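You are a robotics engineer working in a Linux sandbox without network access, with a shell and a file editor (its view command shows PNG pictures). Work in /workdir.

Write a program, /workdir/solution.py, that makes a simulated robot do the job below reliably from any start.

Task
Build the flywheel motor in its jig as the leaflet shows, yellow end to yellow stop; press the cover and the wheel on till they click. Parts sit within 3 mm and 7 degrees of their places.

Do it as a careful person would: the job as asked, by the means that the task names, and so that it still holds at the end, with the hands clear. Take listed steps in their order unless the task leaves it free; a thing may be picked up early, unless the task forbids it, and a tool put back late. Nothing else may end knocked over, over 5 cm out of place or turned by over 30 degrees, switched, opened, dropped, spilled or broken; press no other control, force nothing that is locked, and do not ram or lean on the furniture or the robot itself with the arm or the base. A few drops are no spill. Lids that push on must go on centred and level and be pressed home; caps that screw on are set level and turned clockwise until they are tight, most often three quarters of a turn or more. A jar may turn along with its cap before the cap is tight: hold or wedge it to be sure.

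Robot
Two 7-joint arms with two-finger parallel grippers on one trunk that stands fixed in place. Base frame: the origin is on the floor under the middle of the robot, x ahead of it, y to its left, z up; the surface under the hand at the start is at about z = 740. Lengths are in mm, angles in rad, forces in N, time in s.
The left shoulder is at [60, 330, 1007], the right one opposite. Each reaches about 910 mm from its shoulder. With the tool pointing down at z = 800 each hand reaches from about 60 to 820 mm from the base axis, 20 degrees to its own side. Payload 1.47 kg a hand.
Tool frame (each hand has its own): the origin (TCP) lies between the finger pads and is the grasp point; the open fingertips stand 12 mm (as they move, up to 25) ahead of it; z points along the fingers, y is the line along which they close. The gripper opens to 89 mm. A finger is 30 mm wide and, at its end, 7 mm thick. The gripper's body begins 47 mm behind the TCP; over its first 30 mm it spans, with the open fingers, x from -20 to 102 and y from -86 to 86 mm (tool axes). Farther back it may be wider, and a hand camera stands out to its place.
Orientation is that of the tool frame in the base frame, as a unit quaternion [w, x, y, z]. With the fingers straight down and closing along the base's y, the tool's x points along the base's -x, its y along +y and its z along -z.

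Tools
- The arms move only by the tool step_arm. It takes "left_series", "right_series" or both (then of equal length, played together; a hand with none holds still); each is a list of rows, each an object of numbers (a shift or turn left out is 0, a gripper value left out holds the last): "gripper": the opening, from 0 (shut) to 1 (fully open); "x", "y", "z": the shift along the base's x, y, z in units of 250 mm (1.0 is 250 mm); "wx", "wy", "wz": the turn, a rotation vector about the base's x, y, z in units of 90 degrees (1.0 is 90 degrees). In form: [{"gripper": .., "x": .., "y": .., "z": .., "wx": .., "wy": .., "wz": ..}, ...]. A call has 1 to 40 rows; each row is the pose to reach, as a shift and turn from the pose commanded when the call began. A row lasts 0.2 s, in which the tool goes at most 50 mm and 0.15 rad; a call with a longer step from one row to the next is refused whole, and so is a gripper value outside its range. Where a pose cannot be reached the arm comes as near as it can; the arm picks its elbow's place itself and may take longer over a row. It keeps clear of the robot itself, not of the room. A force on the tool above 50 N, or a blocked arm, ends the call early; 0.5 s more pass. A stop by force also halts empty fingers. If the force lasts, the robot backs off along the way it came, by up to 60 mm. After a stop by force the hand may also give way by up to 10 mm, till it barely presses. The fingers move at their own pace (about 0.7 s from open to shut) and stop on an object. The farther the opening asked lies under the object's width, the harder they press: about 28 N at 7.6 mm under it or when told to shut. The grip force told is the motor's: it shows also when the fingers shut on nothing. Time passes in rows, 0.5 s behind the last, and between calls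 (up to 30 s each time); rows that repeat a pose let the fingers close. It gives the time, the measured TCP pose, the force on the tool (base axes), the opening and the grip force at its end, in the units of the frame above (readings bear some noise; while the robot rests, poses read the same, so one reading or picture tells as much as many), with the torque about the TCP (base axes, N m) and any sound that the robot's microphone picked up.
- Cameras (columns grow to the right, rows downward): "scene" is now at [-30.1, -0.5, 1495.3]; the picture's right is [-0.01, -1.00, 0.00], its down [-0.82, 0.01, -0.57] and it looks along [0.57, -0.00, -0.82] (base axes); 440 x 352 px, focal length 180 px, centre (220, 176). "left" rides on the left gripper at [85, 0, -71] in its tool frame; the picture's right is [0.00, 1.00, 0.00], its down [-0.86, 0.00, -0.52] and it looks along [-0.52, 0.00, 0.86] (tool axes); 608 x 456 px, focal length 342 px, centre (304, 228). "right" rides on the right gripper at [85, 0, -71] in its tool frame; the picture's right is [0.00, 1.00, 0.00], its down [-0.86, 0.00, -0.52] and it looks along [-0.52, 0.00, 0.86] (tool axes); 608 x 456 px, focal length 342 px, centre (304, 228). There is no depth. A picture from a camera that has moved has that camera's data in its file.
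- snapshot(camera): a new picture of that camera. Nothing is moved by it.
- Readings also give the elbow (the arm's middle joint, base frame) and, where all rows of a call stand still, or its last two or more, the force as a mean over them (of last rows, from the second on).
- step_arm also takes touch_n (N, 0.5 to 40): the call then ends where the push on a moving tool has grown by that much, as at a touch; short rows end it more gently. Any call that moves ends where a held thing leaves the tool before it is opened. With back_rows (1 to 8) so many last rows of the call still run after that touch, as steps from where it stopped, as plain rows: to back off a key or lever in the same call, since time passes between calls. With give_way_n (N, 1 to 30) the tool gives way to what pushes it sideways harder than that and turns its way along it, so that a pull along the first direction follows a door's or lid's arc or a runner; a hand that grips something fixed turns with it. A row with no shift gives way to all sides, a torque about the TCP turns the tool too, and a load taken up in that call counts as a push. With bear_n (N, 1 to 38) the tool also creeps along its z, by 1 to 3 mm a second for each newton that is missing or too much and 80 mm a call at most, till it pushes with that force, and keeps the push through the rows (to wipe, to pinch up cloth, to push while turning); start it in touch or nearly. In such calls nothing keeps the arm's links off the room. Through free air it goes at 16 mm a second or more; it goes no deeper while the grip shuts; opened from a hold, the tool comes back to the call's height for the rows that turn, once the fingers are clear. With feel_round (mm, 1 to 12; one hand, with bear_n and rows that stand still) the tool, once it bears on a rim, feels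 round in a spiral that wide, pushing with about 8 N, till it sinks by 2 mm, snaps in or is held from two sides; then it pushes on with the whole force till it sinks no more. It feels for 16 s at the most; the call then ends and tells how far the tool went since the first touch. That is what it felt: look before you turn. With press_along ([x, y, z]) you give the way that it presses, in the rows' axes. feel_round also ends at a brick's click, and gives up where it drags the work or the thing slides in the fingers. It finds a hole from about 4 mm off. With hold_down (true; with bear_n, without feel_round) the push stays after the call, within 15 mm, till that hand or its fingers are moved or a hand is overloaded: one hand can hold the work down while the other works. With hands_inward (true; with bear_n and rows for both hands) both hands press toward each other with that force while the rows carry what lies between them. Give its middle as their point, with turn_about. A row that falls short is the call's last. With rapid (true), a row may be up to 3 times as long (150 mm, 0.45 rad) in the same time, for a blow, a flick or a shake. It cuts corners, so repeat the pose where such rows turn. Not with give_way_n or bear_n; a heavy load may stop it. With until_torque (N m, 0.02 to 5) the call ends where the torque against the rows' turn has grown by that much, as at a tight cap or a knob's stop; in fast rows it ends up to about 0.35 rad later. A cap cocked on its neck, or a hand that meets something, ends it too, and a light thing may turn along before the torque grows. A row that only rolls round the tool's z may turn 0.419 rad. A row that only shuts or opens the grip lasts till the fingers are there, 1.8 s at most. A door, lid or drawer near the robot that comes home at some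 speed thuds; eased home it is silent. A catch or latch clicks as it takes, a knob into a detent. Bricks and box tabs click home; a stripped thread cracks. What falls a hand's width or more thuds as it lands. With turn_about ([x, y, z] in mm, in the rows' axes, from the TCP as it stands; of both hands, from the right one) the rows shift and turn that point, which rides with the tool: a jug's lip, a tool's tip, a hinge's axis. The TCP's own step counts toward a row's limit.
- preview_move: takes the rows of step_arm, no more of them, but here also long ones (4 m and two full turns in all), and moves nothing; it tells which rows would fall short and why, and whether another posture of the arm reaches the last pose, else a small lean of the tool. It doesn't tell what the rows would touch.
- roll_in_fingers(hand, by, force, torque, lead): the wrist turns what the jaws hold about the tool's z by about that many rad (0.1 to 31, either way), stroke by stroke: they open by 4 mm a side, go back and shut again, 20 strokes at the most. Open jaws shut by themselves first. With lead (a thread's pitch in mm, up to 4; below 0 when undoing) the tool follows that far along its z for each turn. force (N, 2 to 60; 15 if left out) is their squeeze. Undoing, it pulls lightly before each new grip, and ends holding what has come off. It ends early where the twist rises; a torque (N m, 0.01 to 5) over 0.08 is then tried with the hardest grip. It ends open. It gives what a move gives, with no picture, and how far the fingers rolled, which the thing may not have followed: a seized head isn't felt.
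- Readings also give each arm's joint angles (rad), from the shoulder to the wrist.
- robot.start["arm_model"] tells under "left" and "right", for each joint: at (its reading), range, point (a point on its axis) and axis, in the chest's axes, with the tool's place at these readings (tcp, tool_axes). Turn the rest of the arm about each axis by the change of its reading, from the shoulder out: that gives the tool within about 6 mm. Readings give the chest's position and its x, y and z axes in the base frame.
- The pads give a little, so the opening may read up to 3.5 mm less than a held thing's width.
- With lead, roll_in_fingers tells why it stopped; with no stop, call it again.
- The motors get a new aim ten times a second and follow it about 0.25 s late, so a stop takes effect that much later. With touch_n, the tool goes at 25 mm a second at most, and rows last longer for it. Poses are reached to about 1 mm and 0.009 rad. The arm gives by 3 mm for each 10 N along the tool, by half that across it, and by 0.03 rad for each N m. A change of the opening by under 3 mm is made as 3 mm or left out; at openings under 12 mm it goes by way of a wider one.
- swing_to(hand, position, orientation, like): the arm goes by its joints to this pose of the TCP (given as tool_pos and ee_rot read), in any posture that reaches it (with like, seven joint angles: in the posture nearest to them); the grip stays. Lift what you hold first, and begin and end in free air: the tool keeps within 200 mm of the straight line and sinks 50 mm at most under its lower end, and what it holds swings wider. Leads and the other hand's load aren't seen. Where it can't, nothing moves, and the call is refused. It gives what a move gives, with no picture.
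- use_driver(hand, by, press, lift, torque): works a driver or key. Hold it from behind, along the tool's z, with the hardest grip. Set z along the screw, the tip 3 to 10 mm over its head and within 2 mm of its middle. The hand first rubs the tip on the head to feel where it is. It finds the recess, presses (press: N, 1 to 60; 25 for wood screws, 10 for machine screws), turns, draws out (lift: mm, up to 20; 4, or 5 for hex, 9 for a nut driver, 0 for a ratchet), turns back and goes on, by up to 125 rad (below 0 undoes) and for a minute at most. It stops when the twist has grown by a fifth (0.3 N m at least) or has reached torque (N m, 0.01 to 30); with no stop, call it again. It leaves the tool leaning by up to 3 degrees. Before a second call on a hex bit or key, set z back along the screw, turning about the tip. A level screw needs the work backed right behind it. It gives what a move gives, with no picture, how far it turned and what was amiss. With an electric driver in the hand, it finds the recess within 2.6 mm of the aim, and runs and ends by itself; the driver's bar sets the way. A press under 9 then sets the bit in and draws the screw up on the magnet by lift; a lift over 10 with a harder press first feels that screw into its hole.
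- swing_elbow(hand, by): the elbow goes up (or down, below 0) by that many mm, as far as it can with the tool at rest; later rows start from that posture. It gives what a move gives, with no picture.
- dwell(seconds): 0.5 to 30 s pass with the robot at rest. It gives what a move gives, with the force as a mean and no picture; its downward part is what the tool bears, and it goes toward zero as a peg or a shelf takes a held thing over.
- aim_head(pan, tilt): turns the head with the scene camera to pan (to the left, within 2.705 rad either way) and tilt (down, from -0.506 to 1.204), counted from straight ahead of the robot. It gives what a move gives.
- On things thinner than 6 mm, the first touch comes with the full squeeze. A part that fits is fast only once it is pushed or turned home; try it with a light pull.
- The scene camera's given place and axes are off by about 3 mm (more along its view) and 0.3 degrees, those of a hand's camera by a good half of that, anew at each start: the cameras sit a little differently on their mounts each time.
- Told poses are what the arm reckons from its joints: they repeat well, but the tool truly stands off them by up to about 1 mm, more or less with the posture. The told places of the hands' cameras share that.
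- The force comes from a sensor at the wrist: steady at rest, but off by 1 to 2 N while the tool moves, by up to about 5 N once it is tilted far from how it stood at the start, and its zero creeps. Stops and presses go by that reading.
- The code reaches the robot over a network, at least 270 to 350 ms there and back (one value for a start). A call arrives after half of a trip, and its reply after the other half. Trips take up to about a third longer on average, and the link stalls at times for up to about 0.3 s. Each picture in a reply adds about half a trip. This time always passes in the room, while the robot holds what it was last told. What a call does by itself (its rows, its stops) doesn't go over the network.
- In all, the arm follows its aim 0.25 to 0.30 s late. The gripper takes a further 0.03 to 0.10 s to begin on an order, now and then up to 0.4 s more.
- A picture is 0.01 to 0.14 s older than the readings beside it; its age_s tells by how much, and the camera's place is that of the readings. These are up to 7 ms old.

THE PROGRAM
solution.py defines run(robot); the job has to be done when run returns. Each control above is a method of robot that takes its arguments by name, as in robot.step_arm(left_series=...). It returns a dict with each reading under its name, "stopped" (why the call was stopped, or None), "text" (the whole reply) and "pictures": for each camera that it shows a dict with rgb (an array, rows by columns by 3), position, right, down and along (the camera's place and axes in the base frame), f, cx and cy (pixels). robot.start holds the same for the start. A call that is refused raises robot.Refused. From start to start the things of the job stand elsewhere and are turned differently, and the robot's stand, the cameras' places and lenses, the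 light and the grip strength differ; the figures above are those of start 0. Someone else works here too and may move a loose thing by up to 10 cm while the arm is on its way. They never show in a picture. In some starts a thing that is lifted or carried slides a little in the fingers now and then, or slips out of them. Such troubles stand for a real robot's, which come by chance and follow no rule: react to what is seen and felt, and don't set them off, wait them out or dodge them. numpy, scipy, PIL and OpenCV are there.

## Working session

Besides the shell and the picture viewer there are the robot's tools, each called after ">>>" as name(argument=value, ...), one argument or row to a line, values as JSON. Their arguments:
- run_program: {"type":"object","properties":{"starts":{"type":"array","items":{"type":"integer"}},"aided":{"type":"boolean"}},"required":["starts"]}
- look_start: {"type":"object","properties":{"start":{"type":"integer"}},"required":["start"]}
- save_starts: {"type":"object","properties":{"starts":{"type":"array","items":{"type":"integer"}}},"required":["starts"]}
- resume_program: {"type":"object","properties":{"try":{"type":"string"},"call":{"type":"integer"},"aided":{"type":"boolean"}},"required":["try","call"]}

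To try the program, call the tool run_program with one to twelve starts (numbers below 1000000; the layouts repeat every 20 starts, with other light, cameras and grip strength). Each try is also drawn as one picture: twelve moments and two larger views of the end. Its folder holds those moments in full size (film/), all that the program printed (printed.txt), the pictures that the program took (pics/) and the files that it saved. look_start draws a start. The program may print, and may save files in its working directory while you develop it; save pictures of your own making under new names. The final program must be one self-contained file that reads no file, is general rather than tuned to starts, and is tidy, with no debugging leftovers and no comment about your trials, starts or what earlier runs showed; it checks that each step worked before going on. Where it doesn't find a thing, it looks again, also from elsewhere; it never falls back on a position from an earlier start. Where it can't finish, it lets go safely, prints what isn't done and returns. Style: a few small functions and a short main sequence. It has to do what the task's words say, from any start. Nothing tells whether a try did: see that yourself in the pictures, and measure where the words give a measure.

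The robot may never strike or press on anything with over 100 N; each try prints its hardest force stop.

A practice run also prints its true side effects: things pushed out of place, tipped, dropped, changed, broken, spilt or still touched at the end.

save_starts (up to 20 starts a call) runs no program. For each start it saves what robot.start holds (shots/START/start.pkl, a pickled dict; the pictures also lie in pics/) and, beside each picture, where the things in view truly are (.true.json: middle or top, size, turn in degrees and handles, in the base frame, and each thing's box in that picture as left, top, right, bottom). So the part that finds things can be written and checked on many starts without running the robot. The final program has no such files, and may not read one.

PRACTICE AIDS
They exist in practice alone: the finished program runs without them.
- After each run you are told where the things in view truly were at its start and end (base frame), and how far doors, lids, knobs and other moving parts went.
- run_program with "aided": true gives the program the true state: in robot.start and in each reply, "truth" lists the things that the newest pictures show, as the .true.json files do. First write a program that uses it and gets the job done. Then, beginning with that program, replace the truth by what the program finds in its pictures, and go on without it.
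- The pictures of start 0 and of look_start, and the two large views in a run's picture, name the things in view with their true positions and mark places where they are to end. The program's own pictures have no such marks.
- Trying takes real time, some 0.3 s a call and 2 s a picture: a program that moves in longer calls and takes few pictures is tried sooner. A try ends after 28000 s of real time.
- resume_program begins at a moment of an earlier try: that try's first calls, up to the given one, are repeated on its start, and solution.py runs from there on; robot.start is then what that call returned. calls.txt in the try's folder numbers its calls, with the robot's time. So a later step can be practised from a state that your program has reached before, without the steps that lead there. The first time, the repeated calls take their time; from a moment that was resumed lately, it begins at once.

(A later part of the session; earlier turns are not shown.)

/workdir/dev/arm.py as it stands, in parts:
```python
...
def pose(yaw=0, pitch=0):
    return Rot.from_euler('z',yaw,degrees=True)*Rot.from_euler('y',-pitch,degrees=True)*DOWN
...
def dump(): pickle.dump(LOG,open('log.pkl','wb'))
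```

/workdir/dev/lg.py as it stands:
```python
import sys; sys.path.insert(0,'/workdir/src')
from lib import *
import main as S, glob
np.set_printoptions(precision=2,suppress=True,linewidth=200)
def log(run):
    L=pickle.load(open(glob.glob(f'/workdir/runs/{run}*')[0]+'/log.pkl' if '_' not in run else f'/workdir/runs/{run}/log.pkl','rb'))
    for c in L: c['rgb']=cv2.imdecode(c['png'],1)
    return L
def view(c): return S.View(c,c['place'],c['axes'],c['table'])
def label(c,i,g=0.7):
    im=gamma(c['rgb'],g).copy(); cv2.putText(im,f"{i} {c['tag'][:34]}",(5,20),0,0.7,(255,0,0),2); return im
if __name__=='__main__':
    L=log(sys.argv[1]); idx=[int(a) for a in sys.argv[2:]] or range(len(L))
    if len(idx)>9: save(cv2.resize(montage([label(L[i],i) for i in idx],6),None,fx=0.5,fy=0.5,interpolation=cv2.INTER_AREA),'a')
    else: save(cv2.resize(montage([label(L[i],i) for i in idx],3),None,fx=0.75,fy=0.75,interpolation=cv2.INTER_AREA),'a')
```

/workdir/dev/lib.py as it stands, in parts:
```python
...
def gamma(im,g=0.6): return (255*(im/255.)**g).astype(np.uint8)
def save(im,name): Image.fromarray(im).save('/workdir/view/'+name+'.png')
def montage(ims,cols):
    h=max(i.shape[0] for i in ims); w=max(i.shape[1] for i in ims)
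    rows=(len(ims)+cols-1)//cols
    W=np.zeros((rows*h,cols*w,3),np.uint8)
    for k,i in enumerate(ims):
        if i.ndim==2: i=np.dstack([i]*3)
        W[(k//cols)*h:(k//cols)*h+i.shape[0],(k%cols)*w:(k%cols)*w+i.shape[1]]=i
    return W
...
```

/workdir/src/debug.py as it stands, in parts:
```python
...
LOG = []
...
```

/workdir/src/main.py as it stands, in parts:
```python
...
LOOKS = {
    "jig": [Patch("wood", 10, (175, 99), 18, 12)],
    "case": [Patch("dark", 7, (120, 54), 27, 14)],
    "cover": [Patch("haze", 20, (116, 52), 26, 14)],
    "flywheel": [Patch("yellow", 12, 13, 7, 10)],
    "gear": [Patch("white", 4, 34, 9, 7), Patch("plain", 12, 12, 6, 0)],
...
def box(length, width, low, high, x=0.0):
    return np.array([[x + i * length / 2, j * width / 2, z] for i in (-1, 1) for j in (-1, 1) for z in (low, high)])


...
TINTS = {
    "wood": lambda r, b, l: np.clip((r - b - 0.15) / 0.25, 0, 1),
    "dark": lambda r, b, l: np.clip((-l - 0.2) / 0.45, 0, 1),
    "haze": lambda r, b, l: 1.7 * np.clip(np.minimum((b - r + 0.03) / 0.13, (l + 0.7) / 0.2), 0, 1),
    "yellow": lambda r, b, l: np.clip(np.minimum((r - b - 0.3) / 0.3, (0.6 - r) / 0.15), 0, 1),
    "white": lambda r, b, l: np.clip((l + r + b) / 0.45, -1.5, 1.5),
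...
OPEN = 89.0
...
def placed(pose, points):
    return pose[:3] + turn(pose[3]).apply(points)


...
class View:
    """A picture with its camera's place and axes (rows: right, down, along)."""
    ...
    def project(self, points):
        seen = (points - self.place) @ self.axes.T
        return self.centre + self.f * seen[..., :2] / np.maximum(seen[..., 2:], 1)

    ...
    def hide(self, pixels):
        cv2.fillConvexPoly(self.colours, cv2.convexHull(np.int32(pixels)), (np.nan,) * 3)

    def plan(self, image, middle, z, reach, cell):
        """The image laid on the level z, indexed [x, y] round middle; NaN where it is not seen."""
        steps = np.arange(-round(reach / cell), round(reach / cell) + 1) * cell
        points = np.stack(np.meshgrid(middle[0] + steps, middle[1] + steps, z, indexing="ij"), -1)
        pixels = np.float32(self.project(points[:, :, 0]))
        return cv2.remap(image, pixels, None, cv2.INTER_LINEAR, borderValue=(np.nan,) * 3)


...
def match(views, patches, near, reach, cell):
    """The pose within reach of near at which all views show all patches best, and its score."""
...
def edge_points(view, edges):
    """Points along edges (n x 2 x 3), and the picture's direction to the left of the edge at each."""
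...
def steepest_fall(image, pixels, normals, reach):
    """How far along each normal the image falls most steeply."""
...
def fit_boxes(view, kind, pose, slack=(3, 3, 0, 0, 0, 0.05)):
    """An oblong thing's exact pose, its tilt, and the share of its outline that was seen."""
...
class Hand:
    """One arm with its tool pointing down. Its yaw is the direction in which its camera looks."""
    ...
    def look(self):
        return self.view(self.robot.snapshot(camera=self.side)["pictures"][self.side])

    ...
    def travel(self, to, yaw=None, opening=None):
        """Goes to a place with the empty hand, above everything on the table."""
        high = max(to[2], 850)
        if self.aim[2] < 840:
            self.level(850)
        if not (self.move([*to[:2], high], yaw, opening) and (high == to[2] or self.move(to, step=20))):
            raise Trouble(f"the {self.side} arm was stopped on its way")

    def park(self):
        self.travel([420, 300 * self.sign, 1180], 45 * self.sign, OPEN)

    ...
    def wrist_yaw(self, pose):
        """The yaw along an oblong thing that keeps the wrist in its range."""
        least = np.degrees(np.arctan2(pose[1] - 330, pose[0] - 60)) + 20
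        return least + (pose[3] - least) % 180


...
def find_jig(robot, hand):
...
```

>>> resume_program(
  try="013_start1",
  call=136,
)

```text
start 1: the program ran to its end; ended at 318 s after 31 calls; force stops 0; side effects: motor gear is still touched; picture: runs/015_start1/film.png
truly, at the start (base frame, mm): motor case middle [573.0, 144.0, 755.0], turned 103.0 degrees; flywheel middle [584.0, -246.0, 751.0], turned -94.0 degrees; double gear middle [581.0, -306.0, 750.0], turned -54.0 degrees; double gear middle [516.0, -243.0, 750.0], turned -14.0 degrees; drive gear middle [573.0, -366.0, 757.0], turned 26.0 degrees; collar middle [511.0, -298.0, 750.0], turned -94.0 degrees; motor cover middle [540.0, 279.0, 756.0], turned 8.0 degrees; road wheel middle [507.0, -356.0, 751.0], turned -94.0 degrees; gear tray middle [546.0, -303.0, 748.0], turned -94.0 degrees
truly, at the end (base frame, mm): motor case middle [550.0, -40.0, 765.0], turned -90.0 degrees; flywheel middle [550.0, -6.0, 761.0], turned -96.0 degrees; double gear middle [553.0, -29.0, 792.0], turned -19.0 degrees; motor cover middle [540.0, 279.0, 756.0], turned 8.0 degrees; gear tray middle [546.0, -303.0, 748.0], turned -94.0 degrees; leaflet middle [869.0, 0.0, 873.0], turned -87.0 degrees
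(2.2, 1.8) 5 4 False 5.2 s [553.5, -27.1, 792.8] [-0.9, -0.6, 1.1] 10.3 stopped in row 3 (right hand): it sank and bears again, or is held from two sides; the commanded pose is now the measured one ["right joints allow a turn about the tool's z of: [4.712, -2.618]", 'the right tool went since the first touch: [-1.7, -1.1, -20.0]']
[553.6 -26.6 817.9] [  2.   -0.6 -31.4   0. ]
(-2.5, 0) 5 4 False 5.8 s [552.0, -27.8, 792.5] [-1.0, -0.3, 1.3] 10.3 stopped in row 3 (right hand): it sank and bears again, or is held from two sides; the commanded pose is now the measured one ["right joints allow a turn about the tool's z of: [4.712, -2.618]", 'the right tool went since the first touch: [1.4, 0.2, -19.8]']
[552.2 -27.4 817.9] [  2.   -0.4 -31.4   0. ]
(0, -2.5) 3 4 False 7.0 s [552.3, -28.0, 792.5] [-0.5, 0.1, 1.1] 10.3 stopped in row 3 (right hand): it sank and bears again, or is held from two sides; the commanded pose is now the measured one ["right joints allow a turn about the tool's z of: [4.712, -2.618]", 'the right tool went since the first touch: [-1.1, 2.4, -19.9]']
[552.5 -28.  818.3] [  2.   -0.4 -31.4   0. ]
(0, 3.5) 8 5 False 6.1 s [552.3, -27.6, 792.7] [-0.6, -0.4, 1.5] 10.3 stopped in row 3 (right hand): it sank and bears again, or is held from two sides; the commanded pose is now the measured one ["right joints allow a turn about the tool's z of: [4.712, -2.618]", 'the right tool went since the first touch: [-1.1, -3.4, -19.9]']
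[552.4 -27.7 817.5] [  2.   -0.4 -31.4   0. ]
(1.0, 0) 4 3 True 7.4 s [551.8, -28.5, 792.6] [0.2, 0.6, 1.2] 10.3 stopped in row 3 (right hand): it sank and bears again, or is held from two sides; the commanded pose is now the measured one ["right joints allow a turn about the tool's z of: [4.712, -2.618]", 'the right tool went since the first touch: [-1.8, -0.6, 0.0]']
[551.5 -28.6 817.7] [  1.8  -0.4 -31.4   0. ]
(0, 0) 4 3 True 7.8 s [552.7, -27.3, 792.7] [-0.8, -0.5, 1.1] 10.3 stopped in row 3 (right hand): it sank and bears again, or is held from two sides; the commanded pose is now the measured one ["right joints allow a turn about the tool's z of: [4.712, -2.618]", 'the right tool went since the first touch: [0.2, 0.5, 0.1]']
[552.6 -27.2 817.5] [  2.   -0.4 -31.4   0. ]
```

```bash
cd /workdir/dev; cat > t17.py <<'E'
from lg import *
ims=[]
for r in ('013_start0','013_start3','013_start4','013_start5','013_start6','012_start2'):
    L=log(r)
    h=[c for c in L if c['tag'].startswith('case:hover')][-1]
    s=[c for c in L if 'survey_case' in c['tag']]
    ims.append((h,s[0] if s else h))
f=lambda c: gamma(cv2.resize(c['rgb'][30:420,190:420],None,fx=1.4,fy=1.4,interpolation=cv2.INTER_CUBIC),0.7)
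save(montage([f(a) for a,b in ims]+[f(b) for a,b in ims],6),'a')
E
python t17.py
```

```text
(no output)
```

View /workdir/view/a.png

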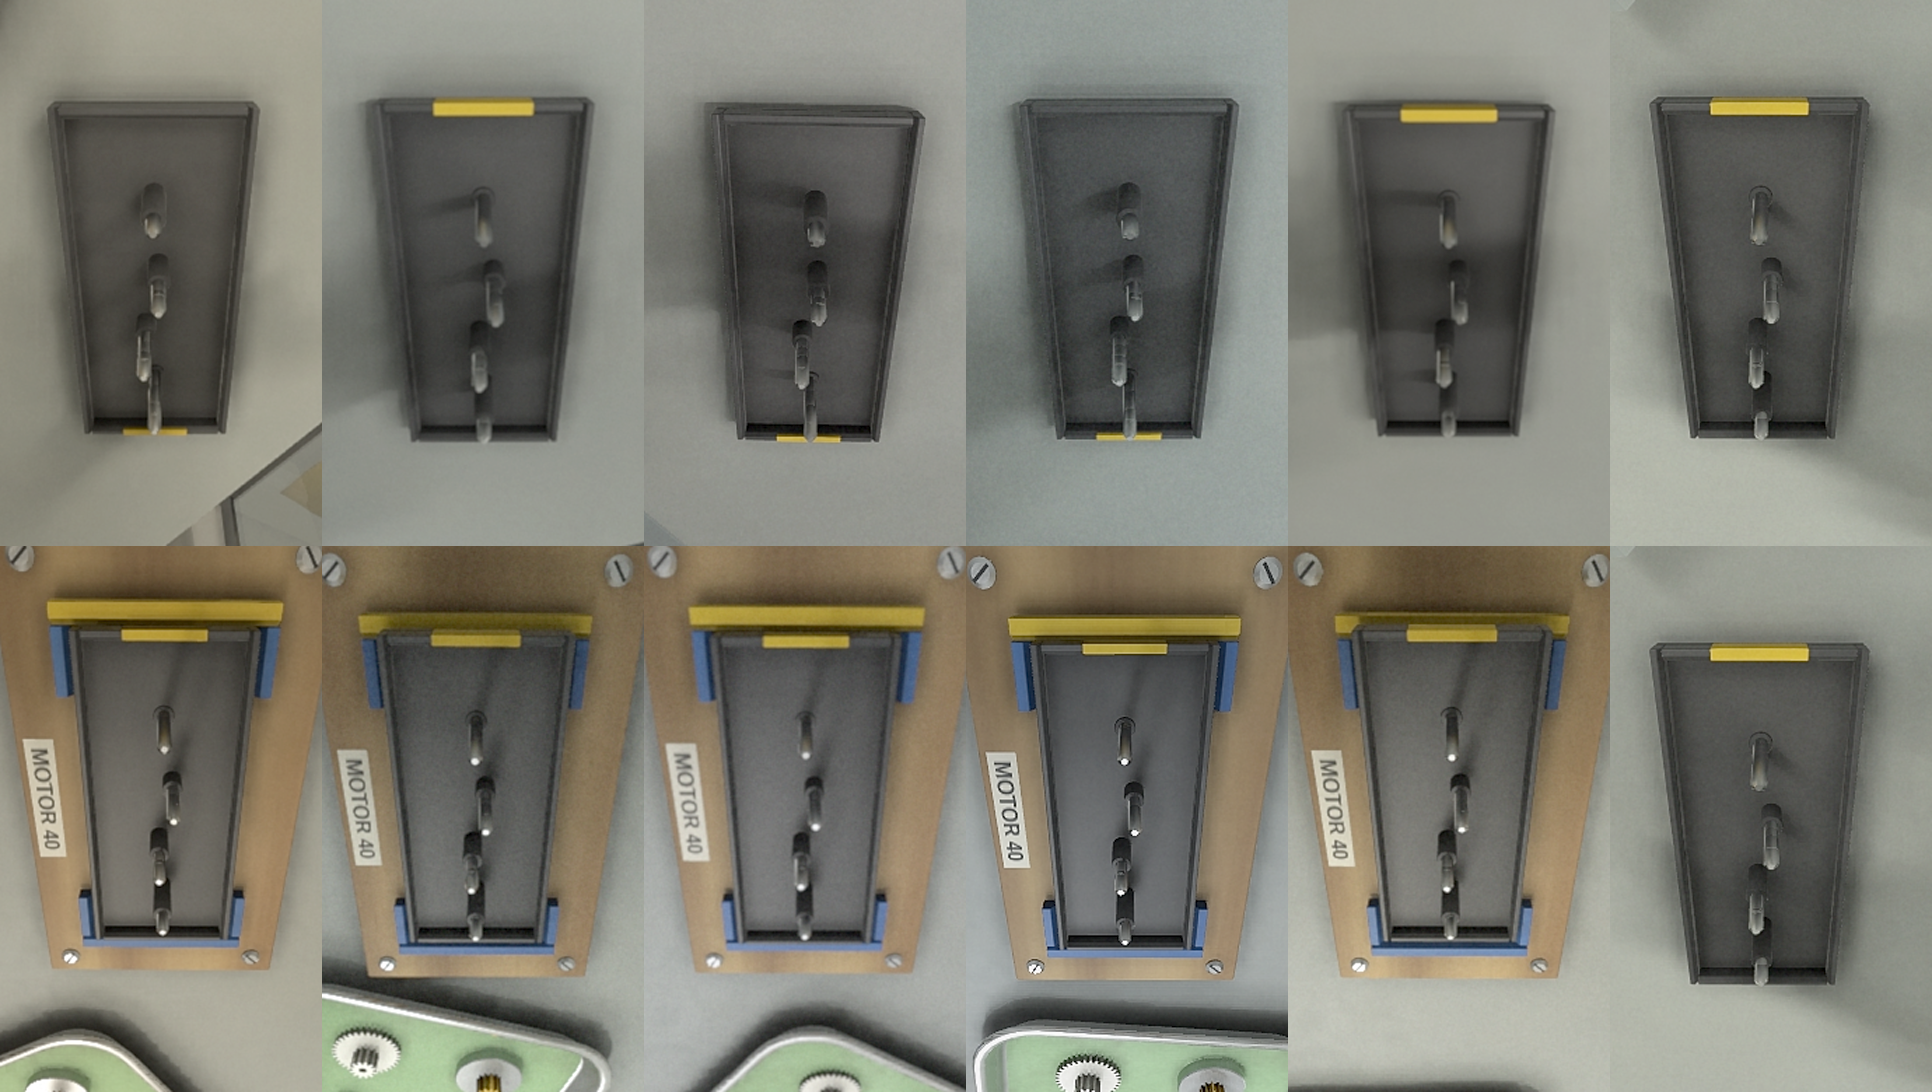

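```bash
cd /workdir/dev; cat > t18.py <<'E'
from lg import *
from scipy.optimize import least_squares
S.TINTS['slate']=lambda r,b,l: -np.exp(l)-1.5*abs(r-b)
S.TINTS['lemon']=lambda r,b,l: -b-2*np.maximum(r-0.12,0)
RUNS=('013_start0','013_start1','013_start3','013_start4','013_start5','013_start6','012_start2')
def tr(c,name):
    T=c['truth']; T=T['things'] if isinstance(T,dict) and 'things' in T else T
    return [t for t in T if t['name']==name]
def hull(v,corners):
    h=corners[cv2.convexHull(np.float32(v.project(corners)),returnPoints=False).ravel()]
    return np.stack([h,np.roll(h,-1,0)],1)
def joint(items,model,m0,zs=0.7):
    """items: (view,pose0, names); model(m)-> dict name:(tint,corners)"""
    n=len(items); P=np.array([it[1] for it in items],float); P0=P.copy(); m=np.array(m0,float)
    for reach in 8,4,3,2,2:
        obs=[]
        for k,(v,_,names) in enumerate(items):
            for name in names:
                tint,corners=model(m)[name]; C=S.placed(P[k],corners)
                h=cv2.convexHull(np.float32(v.project(C)),returnPoints=False).ravel(); im=v.tint(tint)
                for i,j in zip(h,np.roll(h,-1)):
                    pts,N=S.edge_points(v,[(C[i],C[j])]); t=((np.arange(len(pts))+.5)/len(pts))[:,None]
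                    px=v.project(pts); f=px+N*S.steepest_fall(im,px,N,reach)[:,None]
                    ok=(f>3).all(1)&(f<[604,452]).all(1)
                    obs.append((k,name,i,j,t[ok],N[ok],f[ok]))
        def res(x,split=False):
            Q=x[:4*n].reshape(n,4); M=model(x[4*n:]); CC={}
            out=[]
            for k,name,i,j,t,N,f in obs:
                if (k,name) not in CC: CC[k,name]=S.placed(Q[k],M[name][1])
                C=CC[k,name]; out.append(((items[k][0].project(C[i]*(1-t)+C[j]*t)-f)*N).sum(1))
            if split: return out
            return np.concatenate(out+[(Q[:,2]-P0[:,2])/zs*0.5,(x[4*n:]-m0)*0.3])
        x=least_squares(res,np.r_[P.ravel(),m],loss='cauchy',f_scale=reach/6).x; P=x[:4*n].reshape(n,4); m=x[4*n:]
    R=res(x,True)
    for k in range(n):
        print(np.round(P[k],2),'d',np.round(P[k]-P0[k],2),*['%s %.2f'%(name,np.mean(np.abs(np.concatenate([r for r,o in zip(R,obs) if o[0]==k and o[1]==name]))<0.7)) for name in items[k][2]])
    print('model',np.round(m,2)); return P,m
if __name__=='__main__':
    items=[]
    for r in RUNS:
        L=log(r); c=[c for c in L if c['tag'].startswith('case:hover')][-1]; t=tr(c,'motor case')[0]
        items.append((view(c),[*t['centre'][:2],740,t['yaw']],['case','mark']))
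    model=lambda m: dict(case=('slate',S.box(m[0],m[1],0,m[2])),mark=('warm',S.box(m[3],m[4],m[5]-0.3,m[5],x=m[6])))
    joint(items,model,np.array([120,54,9,3.5,24,9.3,-58.3]))
    items=[]
    for r in ('013_start0','013_start1','013_start4','013_start5'):
        L=log(r); c=[c for c in L if 'survey_case' in c['tag']][0]; t=tr(c,'motor case')[0]
        items.append((view(c),[*t['centre'][:2],750,t['yaw']],['case','mark']))
    joint(items,model,np.array([120,54,9,3.5,24,9.3,-58.3]))
E
time python t18.py
```

```text
[421.88  -3.19 740.07 -54.63] d [ 0.88 -1.19  0.07  0.37] case 0.87 mark 0.82
[573.32 143.32 739.41 102.92] d [ 0.32 -0.68 -0.59 -0.08] case 0.83 mark 0.93
[540.   303.79 740.12 155.6 ] d [-0.   -1.21  0.12 -0.4 ] case 0.70 mark 0.91
[596.23 215.58 740.96  -1.08] d [ 2.23 -0.42  0.96 -0.08] case 0.63 mark 0.82
[585.54 413.42 741.23 -34.51] d [ 1.54 -1.58  1.23 -0.51] case 0.76 mark 0.85
[557.59 304.41 739.75 170.64] d [ 1.59  0.41 -0.25 -0.36] case 0.67 mark 0.91
[516.87 143.75 739.75  27.23] d [-0.13  0.75 -0.25  0.23] case 0.78 mark 0.93
model [118.52  53.44   9.69   4.14  24.7    9.17 -58.33]
[550.17   6.36 749.89 -90.06] d [ 0.17 -3.64 -0.11 -0.06] case 0.80 mark 0.51
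[550.24 -43.4  750.18 -90.16] d [ 0.24 -3.4   0.18 -0.16] case 0.78 mark 0.96
[599.94   6.85 750.59 -90.25] d [-0.06 -3.15  0.59 -0.25] case 0.81 mark 0.57
[549.16 105.92 749.   -90.01] d [-0.84 -4.08 -1.   -0.01] case 0.76 mark 0.66
model [128.25  57.19   0.61   6.48  28.32 -10.64 -59.91]
real	0m10.643s
user	0m15.879s
sys	0m0.308s
```

```bash
cd /workdir/dev; cat > t19.py <<'E'
from t18 import *
items=[]
for r in RUNS:
    for c in log(r):
        if 'survey_jig' in c['tag']:
            v=view(c); p,sc=S.match([v],S.LOOKS['jig'],np.r_[c['tool'][:2],740],50,2); p=S.fit_boxes(v,'jig',p)[0]; p[3]=p[3]%180-180
            items.append((v,p,['plate'])); print(r,c['side'],round(c['yaw']),end='; ')
print()
model=lambda m: dict(plate=('warm',S.box(m[0],m[1],0,m[2])))
joint(items,model,np.array([175,98.7,10]))
def orth(c,pose,z,half=(95,55),res=0.12):
    v=view(c); U,V=np.meshgrid(np.arange(-half[0],half[0],res),np.arange(half[1],-half[1],-res))
    P=S.placed(np.r_[pose[:2],z,pose[3]],np.c_[U.ravel(),V.ravel(),0*U.ravel()]).reshape(*U.shape,3)
    im=gamma(cv2.remap(c['rgb'],np.float32(v.project(P)),None,cv2.INTER_CUBIC),0.6)
    for x in range(-90,91,10):
        for y in range(-50,51,10): cv2.drawMarker(im,(round((x+half[0])/res),round((half[1]-y)/res)),(255,0,0),0,7,1)
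    return im
L=log('013_start5'); a=[c for c in L if 'survey_jig' in c['tag']]
ims=[orth(c,S.fit_boxes(view(c),'jig',np.array([551,110,740,-90.]))[0],757,half=(75,40),res=0.1) for c in (a[0],a[-1])]
save(montage(ims,1),'a'); print([c['yaw'] for c in a])
E
time python t19.py
```

```text
013_start0 left 90; 013_start0 left 90; 013_start1 left 90; 013_start1 left 270; 013_start3 left 90; 013_start3 left 270; 013_start4 left 90; 013_start4 left 90; 013_start5 left 90; 013_start5 left 90; 013_start6 left 90; 013_start6 left 270; 012_start2 left 90; 012_start2 left 270; 
[550.2    7.99 740.46 -89.79] d [-0.03 -0.99  0.46 -0.03] plate 1.00
[549.74   8.61 739.73 -90.17] d [ 0.   -0.85 -0.27 -0.02] plate 0.99
[550.12 -41.87 739.97 -89.88] d [-0.06 -0.9  -0.03 -0.02] plate 0.99
[550.35 -38.63 739.64 -89.91] d [-0.    0.57 -0.36 -0.01] plate 0.88
[599.96   8.74 739.92 -89.81] d [-0.04 -0.89 -0.08  0.01] plate 0.98
[599.99  11.09 739.52 -89.81] d [-0.02  0.81 -0.48 -0.01] plate 0.71
[600.     8.66 739.97 -89.9 ] d [-0.08 -0.91 -0.03 -0.  ] plate 1.00
[600.05   8.43 740.47 -90.2 ] d [-0.02 -1.05  0.47 -0.04] plate 1.00
[550.62 107.86 740.04 -90.04] d [-0.01 -0.95  0.04 -0.01] plate 0.99
[550.9  109.1  740.04 -90.09] d [-0.   -0.91  0.04 -0.01] plate 1.00
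[550.09  59.03 739.97 -89.95] d [-0.04 -0.89 -0.03 -0.02] plate 0.98
[550.42  61.57 740.82 -90.03] d [-0.01  1.06  0.82 -0.  ] plate 0.91
[499.69 -90.99 740.93 -89.88] d [-0.17 -1.23  0.93  0.  ] plate 1.00
[500.12 -88.92 739.45 -89.84] d [ 0.01  0.19 -0.55 -0.02] plate 0.87
model [173.33  98.3   11.41]
[np.float64(90.0), np.float64(89.96934146382569)]
real	0m11.536s
user	0m14.241s
sys	0m0.332s
```

View /workdir/view/a.png

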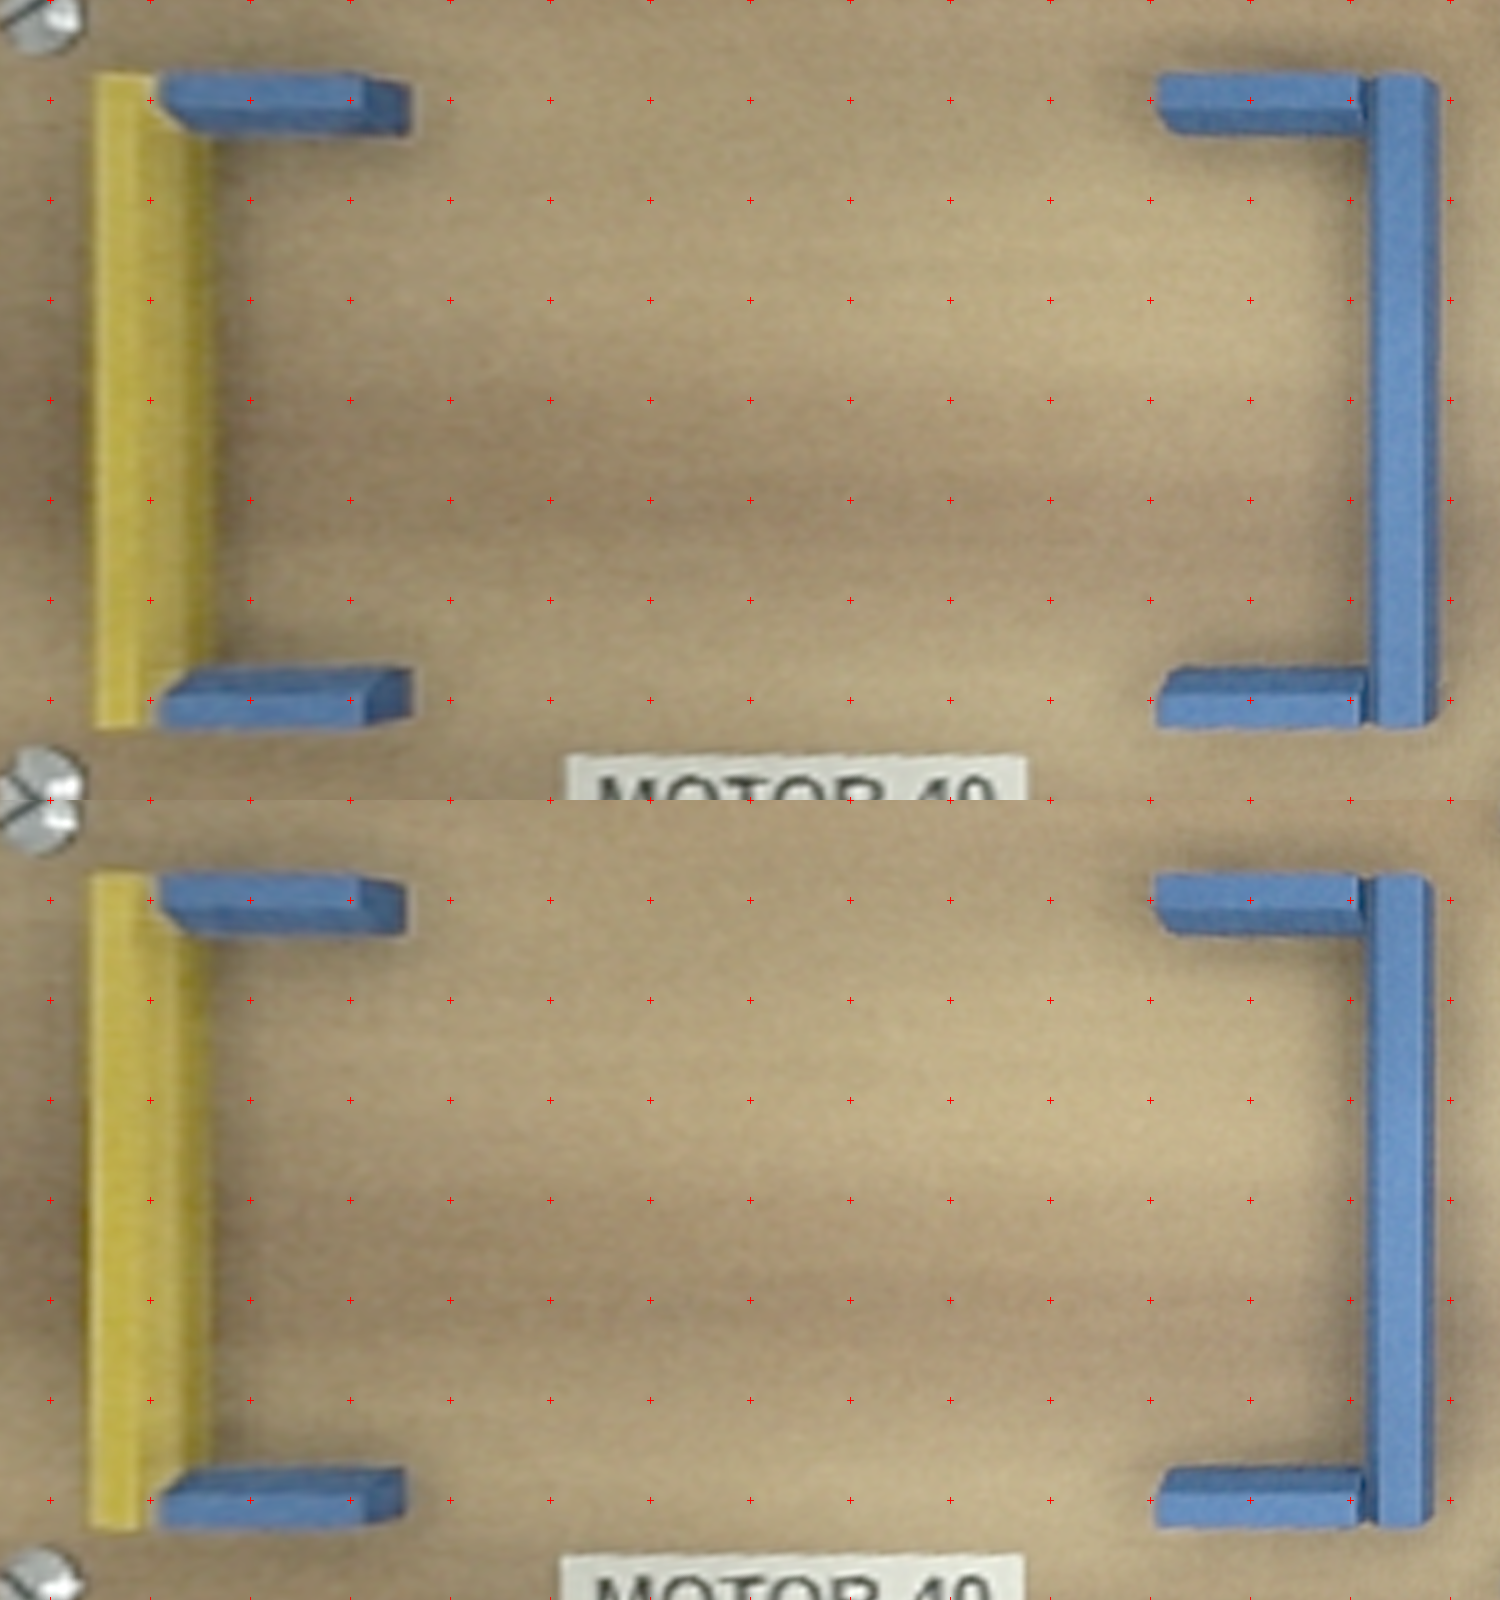

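```bash
cd /workdir/dev; cat > t20.py <<'E'
from t18 import *
import sys
def prep(c):
    v=view(c); v.hide(S.FINGER_PIXELS); v.hide([608,0]+S.FINGER_PIXELS*[-1,1]); return v
ims=[]
for r in ('013_start0','013_start1','013_start3','013_start4','013_start5','013_start6'):
    L=[c for c in log(r) if c['tag'].startswith('flywheel:search')][:2]
    if not L: continue
    V=[prep(c) for c in L]; mid=np.r_[L[0]['tool'][:2]+[-30,-170]]
    P=[v.plan(v.colours,mid,748,330,2) for v in V]
    d=np.abs(P[0]-P[1]); d=np.nan_to_num(d,nan=0).sum(2); d=cv2.GaussianBlur(d,(0,0),10)
    rgb=[v.plan(c['rgb'],mid,748,330,2) for v,c in zip(V,L)]
    ims+= [rgb[0],rgb[1],np.dstack([np.uint8(np.clip(d*400,0,255))]*3)]
save(montage(ims,6),'a')
E
python t20.py
```

```text
(no output)
```

View /workdir/view/a.png

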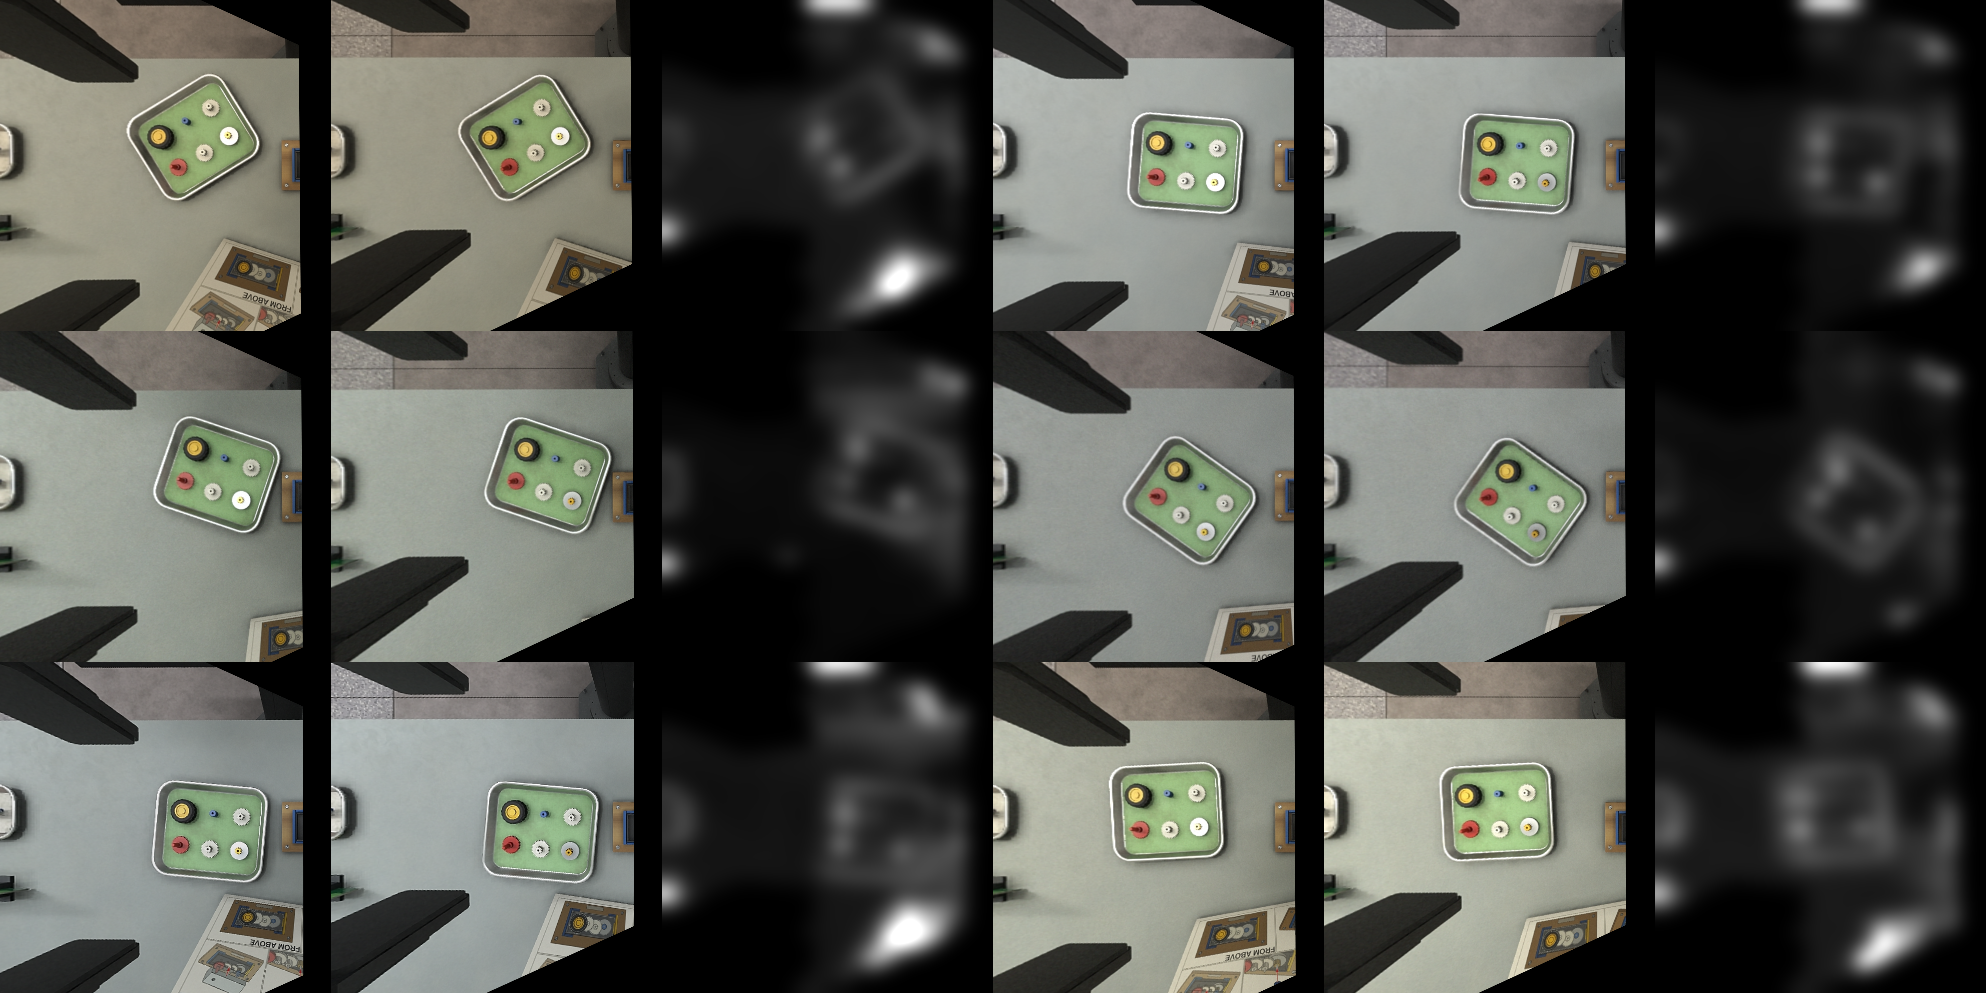

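```bash
cd /workdir; cat > dev/x1.py <<'E'

def run(robot):
    try:
        hands = {side: Hand(robot, side) for side in ("left", "right")}
        L, R = hands['left'], hands['right']
        T = {}
        def note(r):
            t = r.get('truth') or []
            t = t['things'] if isinstance(t, dict) else t
            for x in t: T.setdefault(x['name'], {})[tuple(x['centre'])] = x
        def shot(h, tag):
            h.look(); LOG[-1]['tag'] = tag; note(LOG[-1])
        note(robot.start)
        R.park(); L.park()
        r = robot.snapshot(camera='scene'); note(r); p = r['pictures']['scene']
        sv = View(p, p["position"], [p[a] for a in ("right", "down", "along")])
        LOG.append(dict(tag='scene', side='scene', png=cv2.imencode('.png', p['rgb'])[1], f=p['f'], cx=p['cx'], cy=p['cy'], place=sv.place, axes=sv.axes, table=sv.table_colour, truth=r.get('truth')))
        jig = find_jig(robot, L)
        for yaw in (90, 270):
            L.travel(placed(np.r_[jig[:2], 0, yaw], [-6, 0, 850]), yaw, OPEN); shot(L, 'jig')
        for y in (20, 170):
            for x in (50, -50):
                L.travel([jig[0] + x, jig[1] + y, 1060], 90, OPEN); shot(L, 'lookout')
        for name in ('motor case', 'motor cover'):
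            for t in T.get(name, {}).values():
                pose = np.r_[t['centre'], t['yaw']]
                L.travel([*pose[:2], 800], L.wrist_yaw(pose), OPEN); shot(L, 'hover ' + name); break
        L.park()
        R.travel(placed(np.r_[jig[:2], 0, -90], [-6, 0, 850]), -90, OPEN); shot(R, 'jig')
        tray = list(T['gear tray'].values())[0]['centre']
        for z, dy in ((1040, 70), (980, 45)):
            for x in (50, -50):
                R.travel([tray[0] + x, tray[1] + dy, z], -90, OPEN); shot(R, 'lookout')
        for name in ('flywheel', 'double gear', 'drive gear', 'collar', 'road wheel'):
            t = list(T[name].values())[0]
            R.travel([*t['centre'][:2], 800], -90, OPEN); shot(R, 'hover ' + name)
    finally: pickle.dump(LOG, open('log.pkl', 'wb'))
E
cat src/main.py src/debug.py dev/x1.py > solution.py
```

```text
(no output)
```

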